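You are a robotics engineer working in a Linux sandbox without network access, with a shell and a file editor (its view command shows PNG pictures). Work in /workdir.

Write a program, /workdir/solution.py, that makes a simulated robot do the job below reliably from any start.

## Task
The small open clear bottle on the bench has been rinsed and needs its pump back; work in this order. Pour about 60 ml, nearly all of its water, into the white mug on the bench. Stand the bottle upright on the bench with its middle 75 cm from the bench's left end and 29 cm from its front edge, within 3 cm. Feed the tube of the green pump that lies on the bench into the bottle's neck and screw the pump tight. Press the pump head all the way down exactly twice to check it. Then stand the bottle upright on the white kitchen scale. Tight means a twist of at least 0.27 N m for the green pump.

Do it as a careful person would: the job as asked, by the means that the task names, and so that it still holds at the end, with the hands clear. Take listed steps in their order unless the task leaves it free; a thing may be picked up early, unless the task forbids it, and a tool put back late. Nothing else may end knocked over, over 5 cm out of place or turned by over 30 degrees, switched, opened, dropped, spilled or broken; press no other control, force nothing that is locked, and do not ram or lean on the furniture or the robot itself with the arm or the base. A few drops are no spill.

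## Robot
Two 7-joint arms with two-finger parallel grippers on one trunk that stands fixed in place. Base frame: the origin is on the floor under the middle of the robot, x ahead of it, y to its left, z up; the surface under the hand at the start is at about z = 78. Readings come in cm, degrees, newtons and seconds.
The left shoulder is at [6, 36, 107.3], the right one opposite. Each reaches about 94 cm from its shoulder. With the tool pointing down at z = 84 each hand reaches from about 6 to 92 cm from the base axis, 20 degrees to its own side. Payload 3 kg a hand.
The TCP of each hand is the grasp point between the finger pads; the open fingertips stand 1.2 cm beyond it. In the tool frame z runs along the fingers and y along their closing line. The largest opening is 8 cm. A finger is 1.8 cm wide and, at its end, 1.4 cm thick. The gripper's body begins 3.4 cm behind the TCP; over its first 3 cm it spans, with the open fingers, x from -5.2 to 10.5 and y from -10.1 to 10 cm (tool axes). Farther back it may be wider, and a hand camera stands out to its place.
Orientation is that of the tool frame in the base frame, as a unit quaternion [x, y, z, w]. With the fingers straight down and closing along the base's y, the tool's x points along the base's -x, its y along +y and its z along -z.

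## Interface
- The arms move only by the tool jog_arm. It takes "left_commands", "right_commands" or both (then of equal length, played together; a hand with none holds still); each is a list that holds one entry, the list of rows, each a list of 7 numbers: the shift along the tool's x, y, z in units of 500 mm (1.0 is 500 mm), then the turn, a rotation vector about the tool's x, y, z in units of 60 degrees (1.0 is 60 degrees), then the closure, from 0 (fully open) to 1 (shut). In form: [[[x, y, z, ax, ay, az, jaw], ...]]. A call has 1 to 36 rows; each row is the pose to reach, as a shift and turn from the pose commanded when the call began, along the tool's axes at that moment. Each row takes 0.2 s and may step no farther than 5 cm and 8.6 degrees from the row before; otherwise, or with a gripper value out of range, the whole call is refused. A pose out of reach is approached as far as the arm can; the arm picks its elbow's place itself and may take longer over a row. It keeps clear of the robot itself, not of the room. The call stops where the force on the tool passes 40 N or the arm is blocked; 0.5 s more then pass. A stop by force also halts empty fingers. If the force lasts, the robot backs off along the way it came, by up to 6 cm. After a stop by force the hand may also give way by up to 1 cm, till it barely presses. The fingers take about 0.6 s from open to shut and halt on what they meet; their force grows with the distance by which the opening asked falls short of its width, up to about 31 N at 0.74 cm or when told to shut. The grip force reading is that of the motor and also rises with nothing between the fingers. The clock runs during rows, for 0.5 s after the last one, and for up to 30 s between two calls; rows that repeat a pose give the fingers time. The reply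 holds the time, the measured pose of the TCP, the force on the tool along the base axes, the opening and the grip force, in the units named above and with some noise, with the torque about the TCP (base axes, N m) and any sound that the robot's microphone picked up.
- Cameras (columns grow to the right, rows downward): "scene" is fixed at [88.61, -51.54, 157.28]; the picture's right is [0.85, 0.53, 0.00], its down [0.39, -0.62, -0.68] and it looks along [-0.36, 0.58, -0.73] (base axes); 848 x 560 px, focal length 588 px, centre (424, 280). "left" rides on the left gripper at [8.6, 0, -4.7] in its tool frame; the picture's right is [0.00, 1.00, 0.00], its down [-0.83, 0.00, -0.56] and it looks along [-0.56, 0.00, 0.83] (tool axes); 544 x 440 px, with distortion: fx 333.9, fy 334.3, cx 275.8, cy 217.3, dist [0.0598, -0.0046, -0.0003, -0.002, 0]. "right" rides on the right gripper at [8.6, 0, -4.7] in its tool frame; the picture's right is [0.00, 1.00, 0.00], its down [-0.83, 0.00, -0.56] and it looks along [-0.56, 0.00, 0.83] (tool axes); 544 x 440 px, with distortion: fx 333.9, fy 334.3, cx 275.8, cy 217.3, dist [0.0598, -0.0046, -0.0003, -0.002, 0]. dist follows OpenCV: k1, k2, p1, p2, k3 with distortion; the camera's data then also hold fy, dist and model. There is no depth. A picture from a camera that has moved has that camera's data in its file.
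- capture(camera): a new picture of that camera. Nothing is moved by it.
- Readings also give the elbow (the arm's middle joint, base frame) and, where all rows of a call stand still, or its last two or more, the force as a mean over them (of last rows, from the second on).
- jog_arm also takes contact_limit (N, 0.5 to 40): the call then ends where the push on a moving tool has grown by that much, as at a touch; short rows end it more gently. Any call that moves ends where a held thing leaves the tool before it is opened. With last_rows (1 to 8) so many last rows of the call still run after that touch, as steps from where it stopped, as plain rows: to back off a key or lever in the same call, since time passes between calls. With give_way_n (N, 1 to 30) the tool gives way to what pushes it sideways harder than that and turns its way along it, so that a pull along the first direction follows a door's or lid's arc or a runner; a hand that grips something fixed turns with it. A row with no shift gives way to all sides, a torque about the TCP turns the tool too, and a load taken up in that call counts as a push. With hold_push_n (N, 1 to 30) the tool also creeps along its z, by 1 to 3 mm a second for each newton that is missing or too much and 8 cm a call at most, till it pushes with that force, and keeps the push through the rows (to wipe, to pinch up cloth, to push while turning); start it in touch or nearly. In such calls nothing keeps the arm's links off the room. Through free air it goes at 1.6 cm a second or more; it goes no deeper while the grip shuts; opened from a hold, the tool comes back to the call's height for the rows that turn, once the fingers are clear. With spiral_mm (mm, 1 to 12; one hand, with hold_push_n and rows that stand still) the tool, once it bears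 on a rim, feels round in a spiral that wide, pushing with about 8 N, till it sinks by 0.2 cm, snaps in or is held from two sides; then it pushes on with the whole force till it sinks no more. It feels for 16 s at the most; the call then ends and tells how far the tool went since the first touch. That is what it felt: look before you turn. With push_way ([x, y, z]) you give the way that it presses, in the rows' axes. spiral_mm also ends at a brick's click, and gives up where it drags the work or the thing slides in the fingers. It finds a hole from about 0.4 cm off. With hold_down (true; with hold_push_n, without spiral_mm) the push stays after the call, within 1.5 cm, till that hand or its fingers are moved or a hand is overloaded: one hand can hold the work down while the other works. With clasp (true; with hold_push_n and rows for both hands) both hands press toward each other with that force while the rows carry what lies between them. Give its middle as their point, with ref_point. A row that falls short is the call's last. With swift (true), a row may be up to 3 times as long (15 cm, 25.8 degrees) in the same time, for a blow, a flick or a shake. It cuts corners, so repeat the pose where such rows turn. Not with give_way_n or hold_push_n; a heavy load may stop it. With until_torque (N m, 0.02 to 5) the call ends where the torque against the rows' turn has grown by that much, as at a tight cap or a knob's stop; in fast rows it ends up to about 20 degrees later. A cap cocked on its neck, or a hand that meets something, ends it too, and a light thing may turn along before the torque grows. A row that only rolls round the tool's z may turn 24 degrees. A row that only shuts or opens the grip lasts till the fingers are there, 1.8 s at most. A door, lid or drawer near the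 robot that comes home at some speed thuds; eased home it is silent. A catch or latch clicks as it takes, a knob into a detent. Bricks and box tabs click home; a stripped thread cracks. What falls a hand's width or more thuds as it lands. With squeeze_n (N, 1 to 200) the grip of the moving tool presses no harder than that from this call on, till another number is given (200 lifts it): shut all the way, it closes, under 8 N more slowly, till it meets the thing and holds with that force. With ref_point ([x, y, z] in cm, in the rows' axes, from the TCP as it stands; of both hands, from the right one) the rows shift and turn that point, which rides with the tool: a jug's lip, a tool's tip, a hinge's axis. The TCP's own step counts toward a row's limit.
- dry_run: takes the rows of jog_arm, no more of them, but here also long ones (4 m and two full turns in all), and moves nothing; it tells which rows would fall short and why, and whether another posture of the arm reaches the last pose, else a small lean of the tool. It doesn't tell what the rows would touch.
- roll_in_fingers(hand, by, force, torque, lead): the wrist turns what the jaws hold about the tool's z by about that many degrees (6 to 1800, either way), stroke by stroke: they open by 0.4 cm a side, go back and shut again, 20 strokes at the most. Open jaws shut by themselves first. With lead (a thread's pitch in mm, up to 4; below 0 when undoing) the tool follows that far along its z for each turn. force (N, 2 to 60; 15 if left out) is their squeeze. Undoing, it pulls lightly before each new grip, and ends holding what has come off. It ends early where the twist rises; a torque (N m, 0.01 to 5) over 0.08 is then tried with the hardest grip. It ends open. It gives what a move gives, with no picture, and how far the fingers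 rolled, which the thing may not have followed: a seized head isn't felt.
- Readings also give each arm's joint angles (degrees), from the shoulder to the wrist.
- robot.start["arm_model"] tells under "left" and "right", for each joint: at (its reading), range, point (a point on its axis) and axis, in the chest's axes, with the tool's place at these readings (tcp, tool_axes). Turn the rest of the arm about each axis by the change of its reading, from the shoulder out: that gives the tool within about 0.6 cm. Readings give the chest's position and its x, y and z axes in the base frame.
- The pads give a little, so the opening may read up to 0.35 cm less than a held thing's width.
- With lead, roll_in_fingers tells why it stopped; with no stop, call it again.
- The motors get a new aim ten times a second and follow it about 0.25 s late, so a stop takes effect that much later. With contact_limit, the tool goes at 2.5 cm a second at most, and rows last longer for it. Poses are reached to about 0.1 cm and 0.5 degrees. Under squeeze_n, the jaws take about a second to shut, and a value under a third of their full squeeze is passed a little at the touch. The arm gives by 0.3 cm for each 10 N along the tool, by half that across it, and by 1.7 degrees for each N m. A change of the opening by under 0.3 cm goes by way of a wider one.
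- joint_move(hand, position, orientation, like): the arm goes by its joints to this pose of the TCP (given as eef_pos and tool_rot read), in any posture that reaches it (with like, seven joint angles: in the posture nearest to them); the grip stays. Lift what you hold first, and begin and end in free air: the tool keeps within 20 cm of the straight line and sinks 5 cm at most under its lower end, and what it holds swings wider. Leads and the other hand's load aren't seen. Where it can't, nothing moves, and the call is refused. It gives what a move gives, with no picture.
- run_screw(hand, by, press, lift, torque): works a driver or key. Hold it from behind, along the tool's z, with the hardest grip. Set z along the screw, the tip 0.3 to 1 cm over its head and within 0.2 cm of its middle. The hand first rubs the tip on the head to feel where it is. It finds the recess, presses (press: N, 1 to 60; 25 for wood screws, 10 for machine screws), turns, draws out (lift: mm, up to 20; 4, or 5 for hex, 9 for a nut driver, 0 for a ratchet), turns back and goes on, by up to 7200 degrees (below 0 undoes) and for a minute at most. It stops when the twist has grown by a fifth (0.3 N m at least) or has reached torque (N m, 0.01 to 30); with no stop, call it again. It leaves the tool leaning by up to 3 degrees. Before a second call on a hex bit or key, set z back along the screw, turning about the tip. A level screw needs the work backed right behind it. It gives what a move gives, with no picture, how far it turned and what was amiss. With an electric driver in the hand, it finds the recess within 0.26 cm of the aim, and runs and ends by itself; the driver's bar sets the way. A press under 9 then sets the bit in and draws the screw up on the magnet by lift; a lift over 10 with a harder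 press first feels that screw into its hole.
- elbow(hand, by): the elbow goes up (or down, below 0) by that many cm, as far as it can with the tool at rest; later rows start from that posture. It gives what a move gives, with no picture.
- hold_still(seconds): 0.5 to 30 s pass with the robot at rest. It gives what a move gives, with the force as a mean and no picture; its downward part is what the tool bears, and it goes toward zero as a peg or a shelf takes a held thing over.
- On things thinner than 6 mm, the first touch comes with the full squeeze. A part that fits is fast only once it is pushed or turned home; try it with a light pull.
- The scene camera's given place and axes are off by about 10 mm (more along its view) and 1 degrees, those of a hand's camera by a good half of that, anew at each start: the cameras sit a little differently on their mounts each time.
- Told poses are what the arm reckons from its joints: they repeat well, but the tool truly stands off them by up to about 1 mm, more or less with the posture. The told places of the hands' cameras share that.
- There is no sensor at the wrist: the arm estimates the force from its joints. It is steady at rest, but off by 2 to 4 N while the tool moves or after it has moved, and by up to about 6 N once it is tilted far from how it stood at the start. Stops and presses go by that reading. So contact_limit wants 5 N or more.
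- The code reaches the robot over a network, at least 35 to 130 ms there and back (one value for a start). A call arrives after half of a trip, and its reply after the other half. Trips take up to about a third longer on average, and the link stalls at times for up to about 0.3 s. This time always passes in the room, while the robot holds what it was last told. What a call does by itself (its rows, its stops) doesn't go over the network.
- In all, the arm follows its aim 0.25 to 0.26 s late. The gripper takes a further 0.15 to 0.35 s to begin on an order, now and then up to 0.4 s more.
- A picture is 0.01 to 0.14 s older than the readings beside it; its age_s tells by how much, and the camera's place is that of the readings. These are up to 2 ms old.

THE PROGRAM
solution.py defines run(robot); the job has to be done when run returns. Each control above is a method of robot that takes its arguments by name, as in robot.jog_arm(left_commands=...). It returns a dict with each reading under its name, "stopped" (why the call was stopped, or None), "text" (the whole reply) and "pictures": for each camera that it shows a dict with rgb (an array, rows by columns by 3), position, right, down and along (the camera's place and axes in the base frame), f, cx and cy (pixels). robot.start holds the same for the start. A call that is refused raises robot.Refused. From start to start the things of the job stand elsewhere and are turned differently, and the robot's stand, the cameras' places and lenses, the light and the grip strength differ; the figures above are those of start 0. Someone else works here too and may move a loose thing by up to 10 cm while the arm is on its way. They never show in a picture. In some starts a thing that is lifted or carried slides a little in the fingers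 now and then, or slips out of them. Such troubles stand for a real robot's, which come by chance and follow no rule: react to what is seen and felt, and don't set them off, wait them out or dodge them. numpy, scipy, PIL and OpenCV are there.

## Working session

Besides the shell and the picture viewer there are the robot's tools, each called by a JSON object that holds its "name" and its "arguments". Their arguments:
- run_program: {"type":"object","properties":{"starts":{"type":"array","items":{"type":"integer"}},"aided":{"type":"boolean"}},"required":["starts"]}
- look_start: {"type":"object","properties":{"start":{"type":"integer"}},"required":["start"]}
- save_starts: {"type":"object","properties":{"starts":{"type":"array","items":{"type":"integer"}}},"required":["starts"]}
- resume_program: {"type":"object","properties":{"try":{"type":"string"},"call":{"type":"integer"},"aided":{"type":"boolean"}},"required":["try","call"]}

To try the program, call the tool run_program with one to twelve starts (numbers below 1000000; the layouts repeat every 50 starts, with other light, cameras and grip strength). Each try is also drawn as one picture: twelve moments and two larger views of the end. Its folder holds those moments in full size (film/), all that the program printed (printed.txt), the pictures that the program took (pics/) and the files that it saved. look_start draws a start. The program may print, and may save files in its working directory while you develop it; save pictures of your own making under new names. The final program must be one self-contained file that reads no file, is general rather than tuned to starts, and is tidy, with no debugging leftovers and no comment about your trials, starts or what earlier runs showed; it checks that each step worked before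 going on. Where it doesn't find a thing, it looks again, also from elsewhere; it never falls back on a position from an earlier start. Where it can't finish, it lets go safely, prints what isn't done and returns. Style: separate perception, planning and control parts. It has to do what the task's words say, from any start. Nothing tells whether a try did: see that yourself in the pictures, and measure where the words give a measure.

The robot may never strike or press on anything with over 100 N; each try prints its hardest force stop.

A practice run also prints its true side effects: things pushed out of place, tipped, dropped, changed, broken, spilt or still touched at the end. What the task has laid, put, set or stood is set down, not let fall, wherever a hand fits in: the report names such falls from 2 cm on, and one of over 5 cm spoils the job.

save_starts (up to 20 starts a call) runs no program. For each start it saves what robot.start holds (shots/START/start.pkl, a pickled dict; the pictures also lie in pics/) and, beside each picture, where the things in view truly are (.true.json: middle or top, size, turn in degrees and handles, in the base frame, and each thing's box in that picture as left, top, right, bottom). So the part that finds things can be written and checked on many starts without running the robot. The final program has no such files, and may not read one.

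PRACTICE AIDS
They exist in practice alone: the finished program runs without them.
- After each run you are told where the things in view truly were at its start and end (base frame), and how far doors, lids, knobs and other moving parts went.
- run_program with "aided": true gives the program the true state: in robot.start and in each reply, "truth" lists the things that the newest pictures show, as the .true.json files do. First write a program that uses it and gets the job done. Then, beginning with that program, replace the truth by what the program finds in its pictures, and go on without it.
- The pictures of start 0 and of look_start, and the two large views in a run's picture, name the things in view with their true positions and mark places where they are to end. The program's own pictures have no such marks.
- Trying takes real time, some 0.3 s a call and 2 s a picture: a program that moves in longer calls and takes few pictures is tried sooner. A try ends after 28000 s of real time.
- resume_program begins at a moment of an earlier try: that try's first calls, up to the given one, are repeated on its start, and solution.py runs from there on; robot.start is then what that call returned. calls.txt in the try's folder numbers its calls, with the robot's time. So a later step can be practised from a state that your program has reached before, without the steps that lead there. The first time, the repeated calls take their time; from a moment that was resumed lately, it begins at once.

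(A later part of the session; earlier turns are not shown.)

{"name": "run_program", "arguments": {"starts": [106,108,109,110,111,112,113,115,118,120], "aided": true}}

```text
start 106: the program ran to its end; ended at 153 s after 78 calls; force stops 0; side effects: bottle tipped; bottle was dropped, not set down; clear bottle was let fall 12 cm into its place; picture: runs/016_start106/film.png
truly, at the start (base frame, cm): clear bottle middle [52.4, 12.4, 84.4], turned -113.0 degrees; mug middle [79.9, -3.2, 82.7], turned 83.0 degrees; bench top [83.0, -5.0, 78.0], turned -90.0 degrees; green pump head middle [51.0, -14.5, 79.2], slid to -0.0 (shut 0.0, open 1.1); kitchen scale pan top [74.8, 23.0, 79.8], turned -90.0 degrees; green pump middle [59.5, -15.0, 79.4], turned -90.0 degrees; kitchen scale tare button middle [64.4, 17.5, 79.9], slid to -0.0 (shut 0.0, open 0.2); small funnel middle [83.0, -24.0, 81.6], turned -90.0 degrees; kitchen scale middle [73.0, 23.0, 78.9], turned -90.0 degrees
truly, at the end (base frame, cm): clear bottle middle [67.1, 10.4, 79.9], turned 112.0 degrees; mug middle [79.9, -3.2, 82.7], turned 83.0 degrees; bench top [83.0, -5.0, 78.0], turned -90.0 degrees; green pump head middle [51.0, -14.5, 79.2], slid to -0.0 (shut 0.0, open 1.1); kitchen scale pan top [74.8, 23.0, 79.8], turned -90.0 degrees
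truly, parts that move: green pump head slides from 0 (shut) to 11 (open) mm: -0 at the start, -0 to -0 on the way, -0 at the end; kitchen scale tare button slides from 0 (shut) to 2 (open) mm: -0 at the start, -0 to -0 on the way, -0 at the end
fault empty
Could not stand the bottle on its place: what the right hand held has slipped
Could not stand the bottle on its place: the left arm fell short
Could not stand the bottle on its place: the left arm fell short
Could not stand the bottle on its place: the left arm fell short
Could not stand the bottle on its place: the left arm fell short
Not done: stand the bottle on its place; feed the pump's tube into the neck; screw the pump tight; press the pump twice; stand the bottle on the scale
t 152.8 calls 78 looks 13

start 108: the program ran to its end; ended at 474 s after 317 calls; force stops 1, the hardest at 49 N; side effects: none; picture: runs/016_start108/film.png
truly, at the start (base frame, cm): clear bottle middle [65.5, 6.1, 84.4], turned -68.0 degrees; mug middle [87.3, -13.9, 82.7], turned -141.0 degrees; bench top [93.0, -10.0, 78.0], turned -90.0 degrees; green pump head middle [61.0, -19.5, 79.2], slid to -0.0 (shut 0.0, open 1.1); kitchen scale pan top [84.8, 18.0, 79.8], turned -90.0 degrees; green pump middle [69.5, -20.0, 79.4], turned -90.0 degrees; kitchen scale tare button middle [74.4, 12.5, 79.9], slid to -0.0 (shut 0.0, open 0.2)
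truly, at the end (base frame, cm): clear bottle middle [85.7, 18.3, 86.2], turned 36.0 degrees; mug middle [87.3, -13.9, 82.7], turned -141.0 degrees; bench top [93.0, -10.0, 78.0], turned -90.0 degrees; green pump head middle [85.4, 17.9, 95.4], slid to -0.0 (shut 0.0, open 1.1); kitchen scale pan top [84.8, 18.0, 79.8], turned -90.0 degrees
truly, parts that move: green pump head slides from 0 (shut) to 11 (open) mm: -0 at the start, -0 to 11 on the way, -0 at the end; kitchen scale tare button slides from 0 (shut) to 2 (open) mm: -0 at the start, -0 to -0 on the way, -0 at the end
fault empty
Could not stand the bottle on its place: what the right hand held has slipped
Done.
t 474.0 calls 317 looks 64

start 109: the program ran to its end; ended at 238 s after 131 calls; force stops 0; side effects: bottle tipped; picture: runs/016_start109/film.png
truly, at the start (base frame, cm): clear bottle middle [67.6, 13.7, 84.4], turned -61.0 degrees; mug middle [87.6, -3.4, 82.7], turned 148.0 degrees; bench top [93.0, 0.0, 78.0], turned -90.0 degrees; green pump head middle [61.0, -9.5, 79.2], slid to -0.0 (shut 0.0, open 1.1); kitchen scale pan top [84.8, 28.0, 79.8], turned -90.0 degrees; kitchen scale tare button middle [74.4, 22.5, 79.9], slid to -0.0 (shut 0.0, open 0.2)
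truly, at the end (base frame, cm): clear bottle middle [73.1, -23.6, 79.9], turned -42.0 degrees; mug middle [87.6, -3.4, 82.7], turned 148.0 degrees; bench top [93.0, 0.0, 78.0], turned -90.0 degrees; green pump head middle [61.5, -9.3, 79.2], slid to -0.0 (shut 0.0, open 1.1); kitchen scale pan top [84.8, 28.0, 79.8], turned -90.0 degrees
truly, parts that move: green pump head slides from 0 (shut) to 11 (open) mm: -0 at the start, -0 to -0 on the way, -0 at the end; kitchen scale tare button slides from 0 (shut) to 2 (open) mm: -0 at the start, -0 to -0 on the way, -0 at the end; kettle switch turns from 0 (shut) to 14 (open) degrees: 0 at the start, 0 to 0 on the way, 0 at the end; kettle lid turns from 0 (shut) to 82 (open) degrees: -0 at the start, -0 to -0 on the way, -0 at the end
fault emptyhigh
Could not pour the water into the mug: what the right hand held has slipped
Could not stand the bottle on its place: what the right hand held has slipped
Could not stand the bottle on its place: there is no room for the hand beside the bottle
Could not stand the bottle on its place: the fingers met something on their way to the fallen bottle
Could not stand the bottle on its place: there is no room for the hand beside the bottle
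Could not stand the bottle on its place: there is no room for the hand beside the bottle
Not done: stand the bottle on its place; feed the pump's tube into the neck; screw the pump tight; press the pump twice; stand the bottle on the scale
t 238.1 calls 131 looks 25

start 110: the program ran to its end; ended at 391 s after 265 calls; force stops 0; side effects: bottle tipped; bottle was dropped, not set down; picture: runs/016_start110/film.png
truly, at the start (base frame, cm): clear bottle middle [66.9, 16.9, 84.4], turned -65.0 degrees; mug middle [82.5, -21.5, 82.7], turned -114.0 degrees; bench top [93.0, 0.0, 78.0], turned -90.0 degrees; green pump head middle [61.0, -9.5, 79.2], slid to -0.0 (shut 0.0, open 1.1); kitchen scale pan top [84.8, 28.0, 79.8], turned -90.0 degrees; kitchen scale tare button middle [74.4, 22.5, 79.9], slid to -0.0 (shut 0.0, open 0.2); green pump middle [69.5, -10.0, 79.4], turned -90.0 degrees; kitchen scale middle [83.0, 28.0, 78.9], turned -90.0 degrees
truly, at the end (base frame, cm): clear bottle middle [82.3, 10.4, 79.9], turned -89.0 degrees; mug middle [82.5, -21.5, 82.7], turned -114.0 degrees; bench top [93.0, 0.0, 78.0], turned -90.0 degrees; green pump head middle [91.6, 10.3, 80.3], slid to -0.0 (shut 0.0, open 1.1); kitchen scale pan top [84.8, 28.0, 79.8], turned -90.0 degrees
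truly, parts that move: green pump head slides from 0 (shut) to 11 (open) mm: -0 at the start, -0 to 11 on the way, -0 at the end; kitchen scale tare button slides from 0 (shut) to 2 (open) mm: -0 at the start, -0 to -0 on the way, -0 at the end; kettle lid turns from 0 (shut) to 82 (open) degrees: -0 at the start, -0 to -0 on the way, -0 at the end; kettle switch turns from 0 (shut) to 14 (open) degrees: 0 at the start, 0 to 0 on the way, 0 at the end
fault capped
Could not stand the bottle on the scale: what the left hand held has slipped
Could not stand the bottle on the scale: the fallen bottle is out of reach
Could not stand the bottle on the scale: the fallen bottle is out of reach
Could not stand the bottle on the scale: the fallen bottle is out of reach
Could not stand the bottle on the scale: the fallen bottle is out of reach
Not done: stand the bottle on the scale
t 390.2 calls 265 looks 48

start 111: the program ran to its end; ended at 494 s after 333 calls; force stops 1, the hardest at 58 N; side effects: none; picture: runs/016_start111/film.png
truly, at the start (base frame, cm): clear bottle middle [63.7, 5.5, 84.4], turned -131.0 degrees; mug middle [84.9, -13.4, 82.7], turned 169.0 degrees; bench top [93.0, -10.0, 78.0], turned -90.0 degrees; green pump head middle [61.0, -19.5, 79.2], slid to -0.0 (shut 0.0, open 1.1); kitchen scale pan top [84.8, 18.0, 79.8], turned -90.0 degrees; green pump middle [69.5, -20.0, 79.4], turned -90.0 degrees; kitchen scale tare button middle [74.4, 12.5, 79.9], slid to -0.0 (shut 0.0, open 0.2)
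truly, at the end (base frame, cm): clear bottle middle [83.8, 17.7, 86.2], turned -23.0 degrees; mug middle [84.9, -13.4, 82.7], turned 169.0 degrees; bench top [93.0, -10.0, 78.0], turned -90.0 degrees; green pump head middle [84.3, 17.5, 95.4], slid to -0.0 (shut 0.0, open 1.1); kitchen scale pan top [84.8, 18.0, 79.8], turned -90.0 degrees
truly, parts that move: green pump head slides from 0 (shut) to 11 (open) mm: -0 at the start, -0 to 11 on the way, -0 at the end; kitchen scale tare button slides from 0 (shut) to 2 (open) mm: -0 at the start, -0 to -0 on the way, -0 at the end
fault cappedscale
Could not stand the bottle on the scale: what the left hand held has slipped
Could not stand the bottle on the scale: the bottle has fallen over
Done.
t 493.6 calls 333 looks 65

start 112: the program ran to its end; ended at 423 s after 279 calls; force stops 0; side effects: none; picture: runs/016_start112/film.png
truly, at the start (base frame, cm): clear bottle middle [58.2, 16.2, 84.4], turned 136.0 degrees; mug middle [76.7, -20.7, 82.7], turned -114.0 degrees; bench top [88.0, 0.0, 78.0], turned -90.0 degrees; green pump head middle [56.0, -9.5, 79.2], slid to -0.0 (shut 0.0, open 1.1); kitchen scale pan top [79.8, 28.0, 79.8], turned -90.0 degrees; kitchen scale tare button middle [69.4, 22.5, 79.9], slid to -0.0 (shut 0.0, open 0.2); green pump middle [64.5, -10.0, 79.4], turned -90.0 degrees; kitchen scale middle [78.0, 28.0, 78.9], turned -90.0 degrees
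truly, at the end (base frame, cm): clear bottle middle [79.9, 27.4, 86.2], turned 138.0 degrees; mug middle [76.7, -20.7, 82.7], turned -114.0 degrees; bench top [88.0, 0.0, 78.0], turned -90.0 degrees; green pump head middle [80.4, 27.3, 95.4], slid to -0.0 (shut 0.0, open 1.1); kitchen scale pan top [79.8, 28.0, 79.8], turned -90.0 degrees
truly, parts that move: green pump head slides from 0 (shut) to 11 (open) mm: -0 at the start, -0 to 11 on the way, -0 at the end; kitchen scale tare button slides from 0 (shut) to 2 (open) mm: -0 at the start, -0 to -0 on the way, -0 at the end; kettle lid turns from 0 (shut) to 82 (open) degrees: -0 at the start, -0 to -0 on the way, -0 at the end; kettle switch turns from 0 (shut) to 14 (open) degrees: 0 at the start, 0 to 0 on the way, 0 at the end
fault pumplow
Could not feed the pump's tube into the neck: what the right hand held has slipped
Done.
t 422.6 calls 279 looks 56

start 113: the program ran to its end; ended at 534 s after 373 calls; force stops 0; side effects: none; picture: runs/016_start113/film.png
truly, at the start (base frame, cm): clear bottle middle [61.8, 17.3, 84.4], turned 14.0 degrees; mug middle [85.0, -7.1, 82.7], turned -39.0 degrees; bench top [88.0, 0.0, 78.0], turned -90.0 degrees; green pump head middle [56.0, -9.5, 79.2], slid to -0.0 (shut 0.0, open 1.1); kitchen scale pan top [79.8, 28.0, 79.8], turned -90.0 degrees; kitchen scale tare button middle [69.4, 22.5, 79.9], slid to -0.0 (shut 0.0, open 0.2); green pump middle [64.5, -10.0, 79.4], turned -90.0 degrees
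truly, at the end (base frame, cm): clear bottle middle [79.6, 27.3, 86.2], turned -43.0 degrees; mug middle [85.0, -7.1, 82.7], turned -39.0 degrees; bench top [88.0, 0.0, 78.0], turned -90.0 degrees; green pump head middle [80.2, 27.3, 95.4], slid to -0.0 (shut 0.0, open 1.1); kitchen scale pan top [79.8, 28.0, 79.8], turned -90.0 degrees
truly, parts that move: green pump head slides from 0 (shut) to 11 (open) mm: -0 at the start, -0 to 11 on the way, -0 at the end; kitchen scale tare button slides from 0 (shut) to 2 (open) mm: -0 at the start, -0 to -0 on the way, -0 at the end
fault pumphigh
Could not stand the bottle on its place: the bottle stands off its place
Could not feed the pump's tube into the neck: what the right hand held has slipped
Could not feed the pump's tube into the neck: the pump is not between the fingers
Done.
t 533.5 calls 373 looks 77

start 115: the program ran to its end; ended at 492 s after 344 calls; force stops 0; side effects: none; picture: runs/016_start115/film.png
truly, at the start (base frame, cm): clear bottle middle [61.3, 8.2, 84.4], turned 134.0 degrees; mug middle [78.0, 6.3, 82.7], turned 69.0 degrees; bench top [88.0, -5.0, 78.0], turned -90.0 degrees; green pump head middle [56.0, -14.5, 79.2], slid to -0.0 (shut 0.0, open 1.1); kitchen scale pan top [79.8, 23.0, 79.8], turned -90.0 degrees; green pump middle [64.5, -15.0, 79.4], turned -90.0 degrees; kitchen scale tare button middle [69.4, 17.5, 79.9], slid to -0.0 (shut 0.0, open 0.2); kitchen scale middle [78.0, 23.0, 78.9], turned -90.0 degrees; small funnel middle [88.0, -24.0, 81.6], turned -90.0 degrees
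truly, at the end (base frame, cm): clear bottle middle [80.1, 22.6, 86.2], turned 120.0 degrees; mug middle [78.0, 6.3, 82.7], turned 69.0 degrees; bench top [88.0, -5.0, 78.0], turned -90.0 degrees; green pump head middle [79.6, 22.4, 95.4], slid to -0.0 (shut 0.0, open 1.1); kitchen scale pan top [79.8, 23.0, 79.8], turned -90.0 degrees
truly, parts that move: green pump head slides from 0 (shut) to 11 (open) mm: -0 at the start, -0 to 11 on the way, -0 at the end; kitchen scale tare button slides from 0 (shut) to 2 (open) mm: -0 at the start, -0 to -0 on the way, -0 at the end
fault pumpin
Could not feed the pump's tube into the neck: the pump sits badly in the fingers
Done.
t 492.1 calls 344 looks 68

start 118: the program ran to its end; ended at 483 s after 314 calls; force stops 0; side effects: none; picture: runs/016_start118/film.png
truly, at the start (base frame, cm): clear bottle middle [54.3, 9.6, 84.4], turned -85.0 degrees; mug middle [89.4, -4.0, 82.7], turned -85.0 degrees; bench top [83.0, -5.0, 78.0], turned -90.0 degrees; green pump head middle [51.0, -14.5, 79.2], slid to -0.0 (shut 0.0, open 1.1); kitchen scale pan top [74.8, 23.0, 79.8], turned -90.0 degrees; kitchen scale tare button middle [64.4, 17.5, 79.9], slid to -0.0 (shut 0.0, open 0.2); green pump middle [59.5, -15.0, 79.4], turned -90.0 degrees; kitchen scale middle [73.0, 23.0, 78.9], turned -90.0 degrees; small funnel middle [83.0, -24.0, 81.6], turned -90.0 degrees; lid middle [102.0, -29.0, 99.0], turned -85.0 degrees
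truly, at the end (base frame, cm): clear bottle middle [61.1, -0.3, 84.4], turned -95.0 degrees; mug middle [89.4, -4.0, 82.7], turned -85.0 degrees; bench top [83.0, -5.0, 78.0], turned -90.0 degrees; green pump head middle [60.1, 0.2, 94.5], slid to -0.0 (shut 0.0, open 1.1); kitchen scale pan top [74.8, 23.0, 79.8], turned -90.0 degrees
truly, parts that move: green pump head slides from 0 (shut) to 11 (open) mm: -0 at the start, -0 to -0 on the way, -0 at the end; kitchen scale tare button slides from 0 (shut) to 2 (open) mm: -0 at the start, -0 to -0 on the way, -0 at the end; kettle lid turns from 0 (shut) to 82 (open) degrees: -0 at the start, -0 to -0 on the way, -0 at the end
fault pumptip
Could not feed the pump's tube into the neck: what the right hand held has slipped
Could not feed the pump's tube into the neck: the pump is not to be seen
Could not feed the pump's tube into the neck: the bottle is not to be seen
Could not feed the pump's tube into the neck: the bottle is not to be seen
Could not feed the pump's tube into the neck: the bottle is not to be seen
Not done: feed the pump's tube into the neck; screw the pump tight; press the pump twice; stand the bottle on the scale
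t 482.7 calls 314 looks 86

start 120: the program ran to its end; ended at 157 s after 92 calls; force stops 0; side effects: none; picture: runs/016_start120/film.png
truly, at the start (base frame, cm): clear bottle middle [56.9, 13.2, 84.4], turned -57.0 degrees; mug middle [74.3, -24.0, 82.7], turned -68.0 degrees; bench top [88.0, 0.0, 78.0], turned -90.0 degrees; green pump head middle [56.0, -9.5, 79.2], slid to -0.0 (shut 0.0, open 1.1); kitchen scale pan top [79.8, 28.0, 79.8], turned -90.0 degrees; green pump middle [64.5, -10.0, 79.4], turned -90.0 degrees; kitchen scale tare button middle [69.4, 22.5, 79.9], slid to -0.0 (shut 0.0, open 0.2); small funnel middle [88.0, -19.0, 81.6], turned -90.0 degrees
truly, at the end (base frame, cm): clear bottle middle [66.3, 4.9, 84.4], turned -66.0 degrees; mug middle [74.3, -24.0, 82.7], turned -68.0 degrees; bench top [88.0, 0.0, 78.0], turned -90.0 degrees; green pump head middle [56.0, -9.5, 79.2], slid to -0.0 (shut 0.0, open 1.1); kitchen scale pan top [79.8, 28.0, 79.8], turned -90.0 degrees
truly, parts that move: green pump head slides from 0 (shut) to 11 (open) mm: -0 at the start, -0 to -0 on the way, -0 at the end; kitchen scale tare button slides from 0 (shut) to 2 (open) mm: -0 at the start, -0 to -0 on the way, -0 at the end; kettle switch turns from 0 (shut) to 14 (open) degrees: 0 at the start, 0 to 0 on the way, 0 at the end
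fault capped
Could not feed the pump's tube into the neck: the pump is not under the fingers
Could not feed the pump's tube into the neck: the pump is not under the fingers
Could not feed the pump's tube into the neck: the pump is not under the fingers
Could not feed the pump's tube into the neck: the pump is not under the fingers
Could not feed the pump's tube into the neck: the pump is not under the fingers
Not done: feed the pump's tube into the neck; screw the pump tight; press the pump twice; stand the bottle on the scale
t 157.3 calls 92 looks 25
```

```bash
cd /workdir && cat > dev/tr.sh <<'EOF'
#!/bin/bash
# tr.sh run_start pattern before [max lines]: log lines before a pattern, compact
grep -v find_mount /workdir/runs/$1/log.txt | grep -B$3 -A${5:-0} -E "$2" | sed -E 's/ ([MSH])\[[^]]*\]( y[-0-9.]+ t[0-9]+| now\S+)//g; s/ [a-z_0-9]+\/([a-z_0-9]+\/)*([a-z_]+) / \2 /; s/stopped in row/row/; s/ \([0-9.]+s\)//; s/  +/ /g; s/squeeze_n/sq/; s/contact_limit/cl/' | cut -c1-${W:-175} | head -${4:-14}
EOF
chmod +x dev/tr.sh; echo 120; dev/tr.sh 016_start120 TROUBLE 6 7; echo 106; dev/tr.sh 016_start106 "fell short" 7 8; echo 110; W=330 dev/tr.sh 016_start110 "out of reach'" 5 6;  echo 113; dev/tr.sh 016_start113 "stands off" 12 13
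```

```text
120
58 t99.6 look_down_on R 4 [ 58.48 -9.99 102.58] y178 p74 q [ 16 17 8 100 5 77 25] F [-0.7, 0.8, -0.4] op 8.0 0.0 
60 LOOK look_down_on right B[66.3 4.9 84.4] y-66.0 t0 P[ 64.5 -10. 79.4] y-90.0 t90
 find_pump [ 58.91 -9.82 180.89 110.56] 0.88
61 t102.6 take_pump R 5 [55.92 -9.84 92.71] y-179 p104 q [ 22 10 5 133 -17 25 42] F [0.1, -0.6, -0.6] op 8.0 0.0 
63 LOOK take_pump right B[66.3 4.9 84.4] y-66.0 t0 P[ 64.5 -10. 79.4] y-90.0 t90
 find_pump [55.92 -9.35 2.39 68.25] 0.55
!!!!! TROUBLE Missed('the pump is not under the fingers') 
106
 fit_bottle [67.28 11.9 -9. ] 0.51
 fit_bottle [ 82.81 -21.41 -54. ] 0.22
 find_bottle [67.28 11.9 -9. ] 0.64
 find_fallen_bottle [ 67.86 10.57 21.8 -18. ] 0.88
59 dry standing_bottle every row is in reach
60 t109.0 look_down_on L 14 [ 65.62 12.61 112.63] y-86 p84 q [ 20 14 0 93 6 72 112] F [0.2, 0.6, 0.1] op 8.0 0.0 
61 t112.1 look_down_on L 14 [ 66.9 11.98 108.87] y-44 p81 q [ 79 84 -111 96 88 104 118] F [0.2, 1.9, -0.7] op 8.0 0.0 
!!!!! TROUBLE Missed('the left arm fell short') 
110
 find_capped_bottle [83.12 5.11 78. ] 0.42
 find_pump [88.55 10.64 0.89 14.6 ] 0.63
 find_fallen_capped_bottle [82.56 10.54 0.89] 0.63
257 dry standing_bottle left hand would fall short: row 3, 4 (row 3: the arm is stretched; short by 4.4 cm and 11.0 degrees; no clear posture reaches the last pose from here; it does with the tool turned by [0.0, -30.0, 0.0]
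258 dry standing_bottle right hand would fall short: row 2, 3, 4 (row 2: joint 7 at its end (1 is at the shoulder); short by 3.3 cm and 60.0 degrees; no clear posture reaches the last pose from here)
!!!!! TROUBLE Missed('the fallen bottle is out of reach') 
113
49 t84.2 set_down R 12 {'cl': 6} [64.49 5.19 85.18] y-24 p14 q [ 52 48 -5 95 -93 65 -38] F [1.2, 2.2, -0.2] op 3.81 34.3 STOP row 12 (right hand): the force on the tool change
51 LOOK follow_mouth right B[64.7 5.1 84.6] y-6.0 t8 P[ 64.5 -10. 79.4] y-90.0 t90
 find_mouth [65.85 4.71 90.48 -0.5 ] 0.30
52 t87.9 release_bottle R 1 {'sq': 200} [64.52 5.13 85.19] y-24 p14 q [ 52 48 -5 95 -93 65 -38] F [0.9, 2.0, -1.1] op 8.0 0.1 
53 t90.8 release_bottle R 12 [63.47 8.53 99.26] y-58 p56 q [ 40 43 8 68 -38 82 -65] F [-1.5, 1.5, -0.7] op 8.0 0.0 
55 LOOK release_bottle right B[63.9 5.4 84.4] y-6.0 t0 P[ 64.5 -10. 79.4] y-90.0 t90
 fit_bottle [63.89 5.26 0. ] 0.72
 fit_bottle [61.77 -2.82 30. ] 0.31
 fit_bottle [ 66.14 7.38 -15. ] 0.29
 fit_bottle [63.89 5.26 0. ] 0.72
 find_bottle [63.89 5.26 0. ] 0.85
 find_fallen_bottle [ 62.77 7.14 305.4 0. ] 0.14
!!!!! TROUBLE Missed('the bottle stands off its place') 
```

```bash
cd /workdir && echo 108; dev/tr.sh 016_start108 "STOP.*(40|force on the tool (rose|passed|reached|went))|STOP [^c]*N" 3 8; grep -h STOP runs/016_start108/log.txt runs/016_start111/log.txt | grep -v "changed by as much" | grep -v "it sank" | cut -c1-260
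```

```text
108
47 t82.8 hover R 3 [70.38 -5.58 95.92] y-37 p9 q [ 41 36 -2 101 -97 71 -13] F [0.3, 3.6, 4.4] op 7.21 0.0 
48 t84.7 hover R 3 [70.38 -5.58 95.92] y-37 p9 q [ 41 36 -2 101 -97 71 -13] F [0.1, 3.1, 3.8] op 0.0 20.3 
49 t86.3 hover R 5 [70.36 -5.54 95.94] y-33 p8 q [ 41 36 -3 101 -97 70 -43] F [1.2, 4.8, 3.9] op 0.0 20.4 
50 t87.8 hover R 4 [70.96 -5.42 91.82] y-33 p6 q [ 42 42 -4 98 -98 72 -38] F [0.5, 4.5, 8.1] op 0.98 0.1 STOP row 4 (right hand): the force on the tool passed its limit at 49 
50 t87.8 stand_on_bench/stand_at_goal/hover R 4  [70.96 -5.42 91.82] y-33 p6 q [ 42  42  -4  98 -98  72 -38] F [0.5, 4.5, 8.1] op 0.98 0.1   STOP stopped in row 4 (right hand): the force on the tool passed its limit at 49 N (the reading
248 t347.3 stand_on_scale/hover L 3  [85.7  19.11 93.74] y-60 p-0 q [ -7  54  13  79 105  62  39] F [0.0, -0.9, 5.2] op 2.24 33.5   STOP stopped in row 2 (left hand): the force on the tool passed its limit at 58 N (the readings
```

```bash
cd /workdir && wc -l dev/parts/* && cat dev/parts/a_geom* dev/parts/b_mount*
```

```text
  213 dev/parts/a_geom.py
   38 dev/parts/b_mount.py
  390 dev/parts/c_things.py
  259 dev/parts/d_plan.py
  708 dev/parts/e_control.py
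 1608 total
import itertools
from collections import namedtuple

import cv2
import numpy as np
from scipy.ndimage import binary_fill_holes
from scipy.optimize import minimize
from scipy.spatial.transform import Rotation

X, Y, Z = np.eye(3)
BENCH_Z = 78.0


def unit(v):
    v = np.asarray(v, float)
    return v / np.linalg.norm(v, axis=-1, keepdims=True)


def turn(axis, degrees):
    return Rotation.from_rotvec(np.radians(degrees) * unit(axis)).as_matrix()


def heading(degrees):
    """Level unit vector(s) at these angles from the base's x."""
    a = np.radians(degrees)
    return np.stack([np.cos(a), np.sin(a), np.zeros_like(a)], -1)


def bearing(v):
    return float(np.degrees(np.arctan2(v[1], v[0])))


def wrap(degrees):
    return (degrees + 180) % 360 - 180


def at_height(place, z):
    return np.array([place[0], place[1], z], float)


def apart(a, b):
    """Distance of two places, seen from above."""
    return float(np.hypot(a[0] - b[0], a[1] - b[1]))


def hand_frame(yaw, pitch):
    """Tool axes with the fingers toward yaw, pitched down, and the camera on top."""
    z = np.cos(np.radians(pitch)) * heading(yaw) - np.sin(np.radians(pitch)) * Z
    x = np.sin(np.radians(pitch)) * heading(yaw) + np.cos(np.radians(pitch)) * Z
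    return np.column_stack([x, np.cross(z, x), z])


def sample(image, uv):
    """Bilinear samples of an image at pixel places; zero outside of it."""
    flat = np.nan_to_num(uv.reshape(-1, 2), nan=-9.0).clip(-9, 9999).astype(np.float32)
    count = len(flat)
    flat = np.pad(flat, ((0, -count % 1024), (0, 0))).reshape(-1, 1024, 2)
    values = cv2.remap(image, flat, None, cv2.INTER_LINEAR)
    return values.reshape((-1,) + image.shape[2:])[:count].reshape(uv.shape[:-1] + image.shape[2:])


def blur(image, sigma):
    return cv2.GaussianBlur(image.astype(np.float32), (0, 0), sigma)


def search(score, centre, span, step):
    """Best (parameters, score) on a grid; score takes an array with one candidate in each row."""
    axes = [c + s * np.arange(-round(w / s), round(w / s) + 1) for c, w, s in zip(centre, span, step)]
    grid = np.array(list(itertools.product(*axes)))
    values = np.concatenate([score(grid[i:i + 2000]) for i in range(0, len(grid), 2000)])
    return grid[values.argmax()], float(values.max())


def refine(score, centre, step, rounds=4):
    """Climbs from centre in steps that halve each round."""
    best, step = np.array(centre, float), np.array(step, float)
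    offsets = np.array(list(itertools.product((0, -1, 1), repeat=len(best))))
    for _ in range(rounds):
        for _ in range(6):
            values = score(best + offsets * step)
            best = best + offsets[values.argmax()] * step
            if values.argmax() == 0:
                break
        step = step / 2
    return best, float(values.max())


class View:
    """A picture and the camera model that maps the base frame into it."""

    def __init__(self, picture, mount=(0, 0, 0, 0), wood=None):
        axes = unit([picture["right"], picture["down"], picture["along"]])
        self.origin = np.array(picture["position"], float) + np.array(mount[:3]) @ axes
        self.axes = turn(Z, mount[3]).T @ axes
        self.focal = np.array([picture["f"], picture.get("fy", picture["f"])], float)
        self.centre = np.array([picture["cx"], picture["cy"]], float)
        self.distortion = np.array(picture.get("dist", np.zeros(5)), float)
        self.rgb = np.asarray(picture["rgb"], np.float32)
        self.light = np.log(self.rgb.mean(2) + 6)
        red, green, blue = np.moveaxis(np.log(blur(self.rgb, 0.8) + 6), -1, 0)
        self.warmth = red - blue
        self.green = green - np.maximum(red, blue)
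        self.wood, self.wood_light = wood or self.bench_colour()
        self.neutral = np.clip((self.wood - self.warmth) / 0.16 - 0.2, 0, 1) * (self.green < 0.2)
        self.free = np.ones(self.light.shape, np.float32)
        self._cache = {}

    def bench_colour(self):
        """Warmth (red over blue) and brightness of the bench's wood under this camera's colour cast."""
        uv = self.project(box(np.arange(44.0, 90), np.arange(-40.0, 40), (BENCH_Z,)))
        inside = sample(np.ones_like(self.light), uv) > 0.99
        if inside.sum() < 50:
            return float(np.median(self.warmth)), float(np.median(self.light))
        light, warmth = sample(self.light, uv)[inside], sample(self.warmth, uv)[inside]
        return float(np.percentile(warmth[light > np.percentile(light, 30)], 60)), float(np.percentile(light, 60))

    def pixels(self, local):
        """Pixel places of points given in the camera's axes."""
        depth = np.maximum(local[..., 2], 1e-3)
        x, y = (local[..., 0] / depth).clip(-2, 2), (local[..., 1] / depth).clip(-2, 2)
        k1, k2, p1, p2, k3 = self.distortion
        r = x * x + y * y
        gain = 1 + r * (k1 + r * (k2 + r * k3))
        u = x * gain + 2 * p1 * x * y + p2 * (r + 2 * x * x)
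        v = y * gain + 2 * p2 * x * y + p1 * (r + 2 * y * y)
        return np.stack([u, v], -1) * self.focal + self.centre

    def project(self, points):
        return self.pixels((points - self.origin) @ self.axes.T)

    def on_level(self, uv, z):
        """Where the rays through these pixels meet the level plane at height z."""
        matrix = np.array([[self.focal[0], 0, self.centre[0]], [0, self.focal[1], self.centre[1]], [0, 0, 1]])
        flat = cv2.undistortPoints(np.asarray(uv, float).reshape(-1, 1, 2), matrix, self.distortion).reshape(-1, 2)
        rays = np.c_[flat, np.ones(len(flat))] @ self.axes
        return self.origin + rays * ((z - self.origin[2]) / rays[:, 2:])

    def hide(self, solid):
        """Marks what lies behind a convex solid (its corners, base frame) as unseen."""
        corners = np.round(self.project(solid)).astype(np.int32)
        cv2.fillConvexPoly(self.free, cv2.convexHull(corners), 0)

    def read(self, image, points):
        """An image's values where these points show."""
        return sample(image, self.project(points))

    def pixels_per_cm(self, point):
        return self.focal[0] / np.linalg.norm(point - self.origin)

    def slope(self, sigma):
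        """Gradient of the log brightness, in steps per blur width."""
        if ("slope", sigma) not in self._cache:
            smooth = blur(self.light, sigma)
            self._cache["slope", sigma] = np.dstack(np.gradient(smooth)[::-1]) * np.float32(2.5 * sigma)
        return self._cache["slope", sigma]

    def lines(self, sigma):
        """Direction (as a doubled angle) and clearness of edges of either sign, spread by sigma."""
        sigma = max(round(sigma * 2) / 2, 0.5)
        if ("lines", sigma) not in self._cache:
            gx, gy = np.moveaxis(self.slope(1.0), -1, 0)
            tensor = blur(np.dstack([gx * gx - gy * gy, 2 * gx * gy, gx * gx + gy * gy]), 0.8)
            grain = 6 * np.percentile(tensor[..., 2], 40) + 0.002
            self._cache["lines", sigma] = blur(tensor[..., :2] / (tensor[..., 2:] + grain), sigma)
        return self._cache["lines", sigma]

    def follows(self, segments, sigma):
        """How well edges run along each segment (1 is best, 0 is chance), and whether it is in sight."""
        uv = self.project(segments)
        middle, normal = across(uv[..., 0, :], uv[..., 1, :])
        nx, ny = normal[..., 0], normal[..., 1]
        field = sample(self.lines(sigma), middle)
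        return field[..., 0] * (nx * nx - ny * ny) + field[..., 1] * 2 * nx * ny, sample(self.free, middle)


def across(uv_a, uv_b):
    """Middles and unit normals of short picture segments."""
    along = uv_b - uv_a
    along = along / (np.linalg.norm(along, axis=-1, keepdims=True) + 1e-9)
    return (uv_a + uv_b) / 2, np.stack([along[..., 1], -along[..., 0]], -1)


def ring(radius, z, count=36, start=0, end=360):
    """Segments along a level circle about the z axis."""
    points = radius * heading(np.linspace(start, end, count + 1)) + z * Z
    return np.stack([points[:-1], points[1:]], 1)


def box(xs, ys, zs):
    return np.array(list(itertools.product(xs, ys, zs)), float)


def seen_mean(values, seen, least):
    """Mean of the values that are in sight; with fewer than `least` of them it fades out."""
    return (values * seen).sum(-1) / np.maximum(seen.sum(-1), least)


def places(xy, z=BENCH_Z):
    return np.c_[xy[:, :2], np.full(len(xy), z)]


def peaks(score, centre, reach, step, count, gap):
    """The best few (x, y) of a score, at least gap apart, in a square about centre."""
    offsets = np.arange(-reach, reach + step / 2, step)
    grid = np.array(centre[:2]) + np.array(list(itertools.product(offsets, offsets)))
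    values = np.concatenate([score(grid[i:i + 2000]) for i in range(0, len(grid), 2000)])
    found = []
    for _ in range(count):
        if values.max() == -np.inf:
            break
        found.append(grid[values.argmax()])
        values[np.linalg.norm(grid - found[-1], axis=1) < gap] = -np.inf
    return found


def pad_outline(opening):
    """Segments (tool axes) along the finger pads' outline as the hand camera sees it, dark side in."""
    half, side, tip, round_, back = opening / 2, 0.86, 1.2, 0.46, -0.53
    corner = [(round_ * (1 - np.sin(a)) - side, half, tip - round_ * (1 - np.cos(a)))
              for a in np.radians([0, 20, 40, 60, 80])]
    lines = [[(0.665, half + d, 1.117) for d in np.linspace(0.8, 0.1, 8)],
             corner + [(-side, half, 0.62)],
             [(-side, half, back + d) for d in np.linspace(0.6, 0.1, 4)],
             [(-side, half + d, back) for d in np.linspace(0.1, 0.7, 4)]]
    segments = np.array([pair for line in lines for pair in zip(line[:-1], line[1:])])
    return np.concatenate([segments, segments[:, ::-1] * [1, -1, 1]])


def find_mount(shots):
    """Shift (camera axes) and roll of a hand camera on its mount, from (picture, tool pose, opening) shots."""
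    seen = []
    for picture, (tcp, axes), opening in shots:
        view = View(picture)
        seen.append((view, (tcp + pad_outline(opening) @ axes.T - view.origin) @ view.axes.T))

    def fit(sigma):
        def score(mounts):
            cos, sin = (f(np.radians(mounts[:, 3]))[:, None, None] for f in (np.cos, np.sin))
            total = 0
            for view, pads in seen:
                x, y, z = np.moveaxis(pads - mounts[:, None, None, :3], -1, 0)
                uv = view.pixels(np.stack([cos * x + sin * y, cos * y - sin * x, z], -1))
                middle, normal = across(uv[:, :, 0], uv[:, :, 1])
                step = -(sample(view.slope(sigma), middle) * normal).sum(-1)
                total = total + (step / (np.abs(step) + 1)).mean(1)
            return total / len(seen)
        return score

    mount, _ = search(fit(4), [0, 0, 0, 0], [1.4, 1.4, 2.4, 0], [0.14, 0.14, 0.3, 1])
    mount, _ = refine(fit(2.5), mount, [0.08, 0.08, 0.12, 0.5], 2)
    return refine(fit(1.2), mount, [0.03, 0.03, 0.05, 0.3], 3)
```

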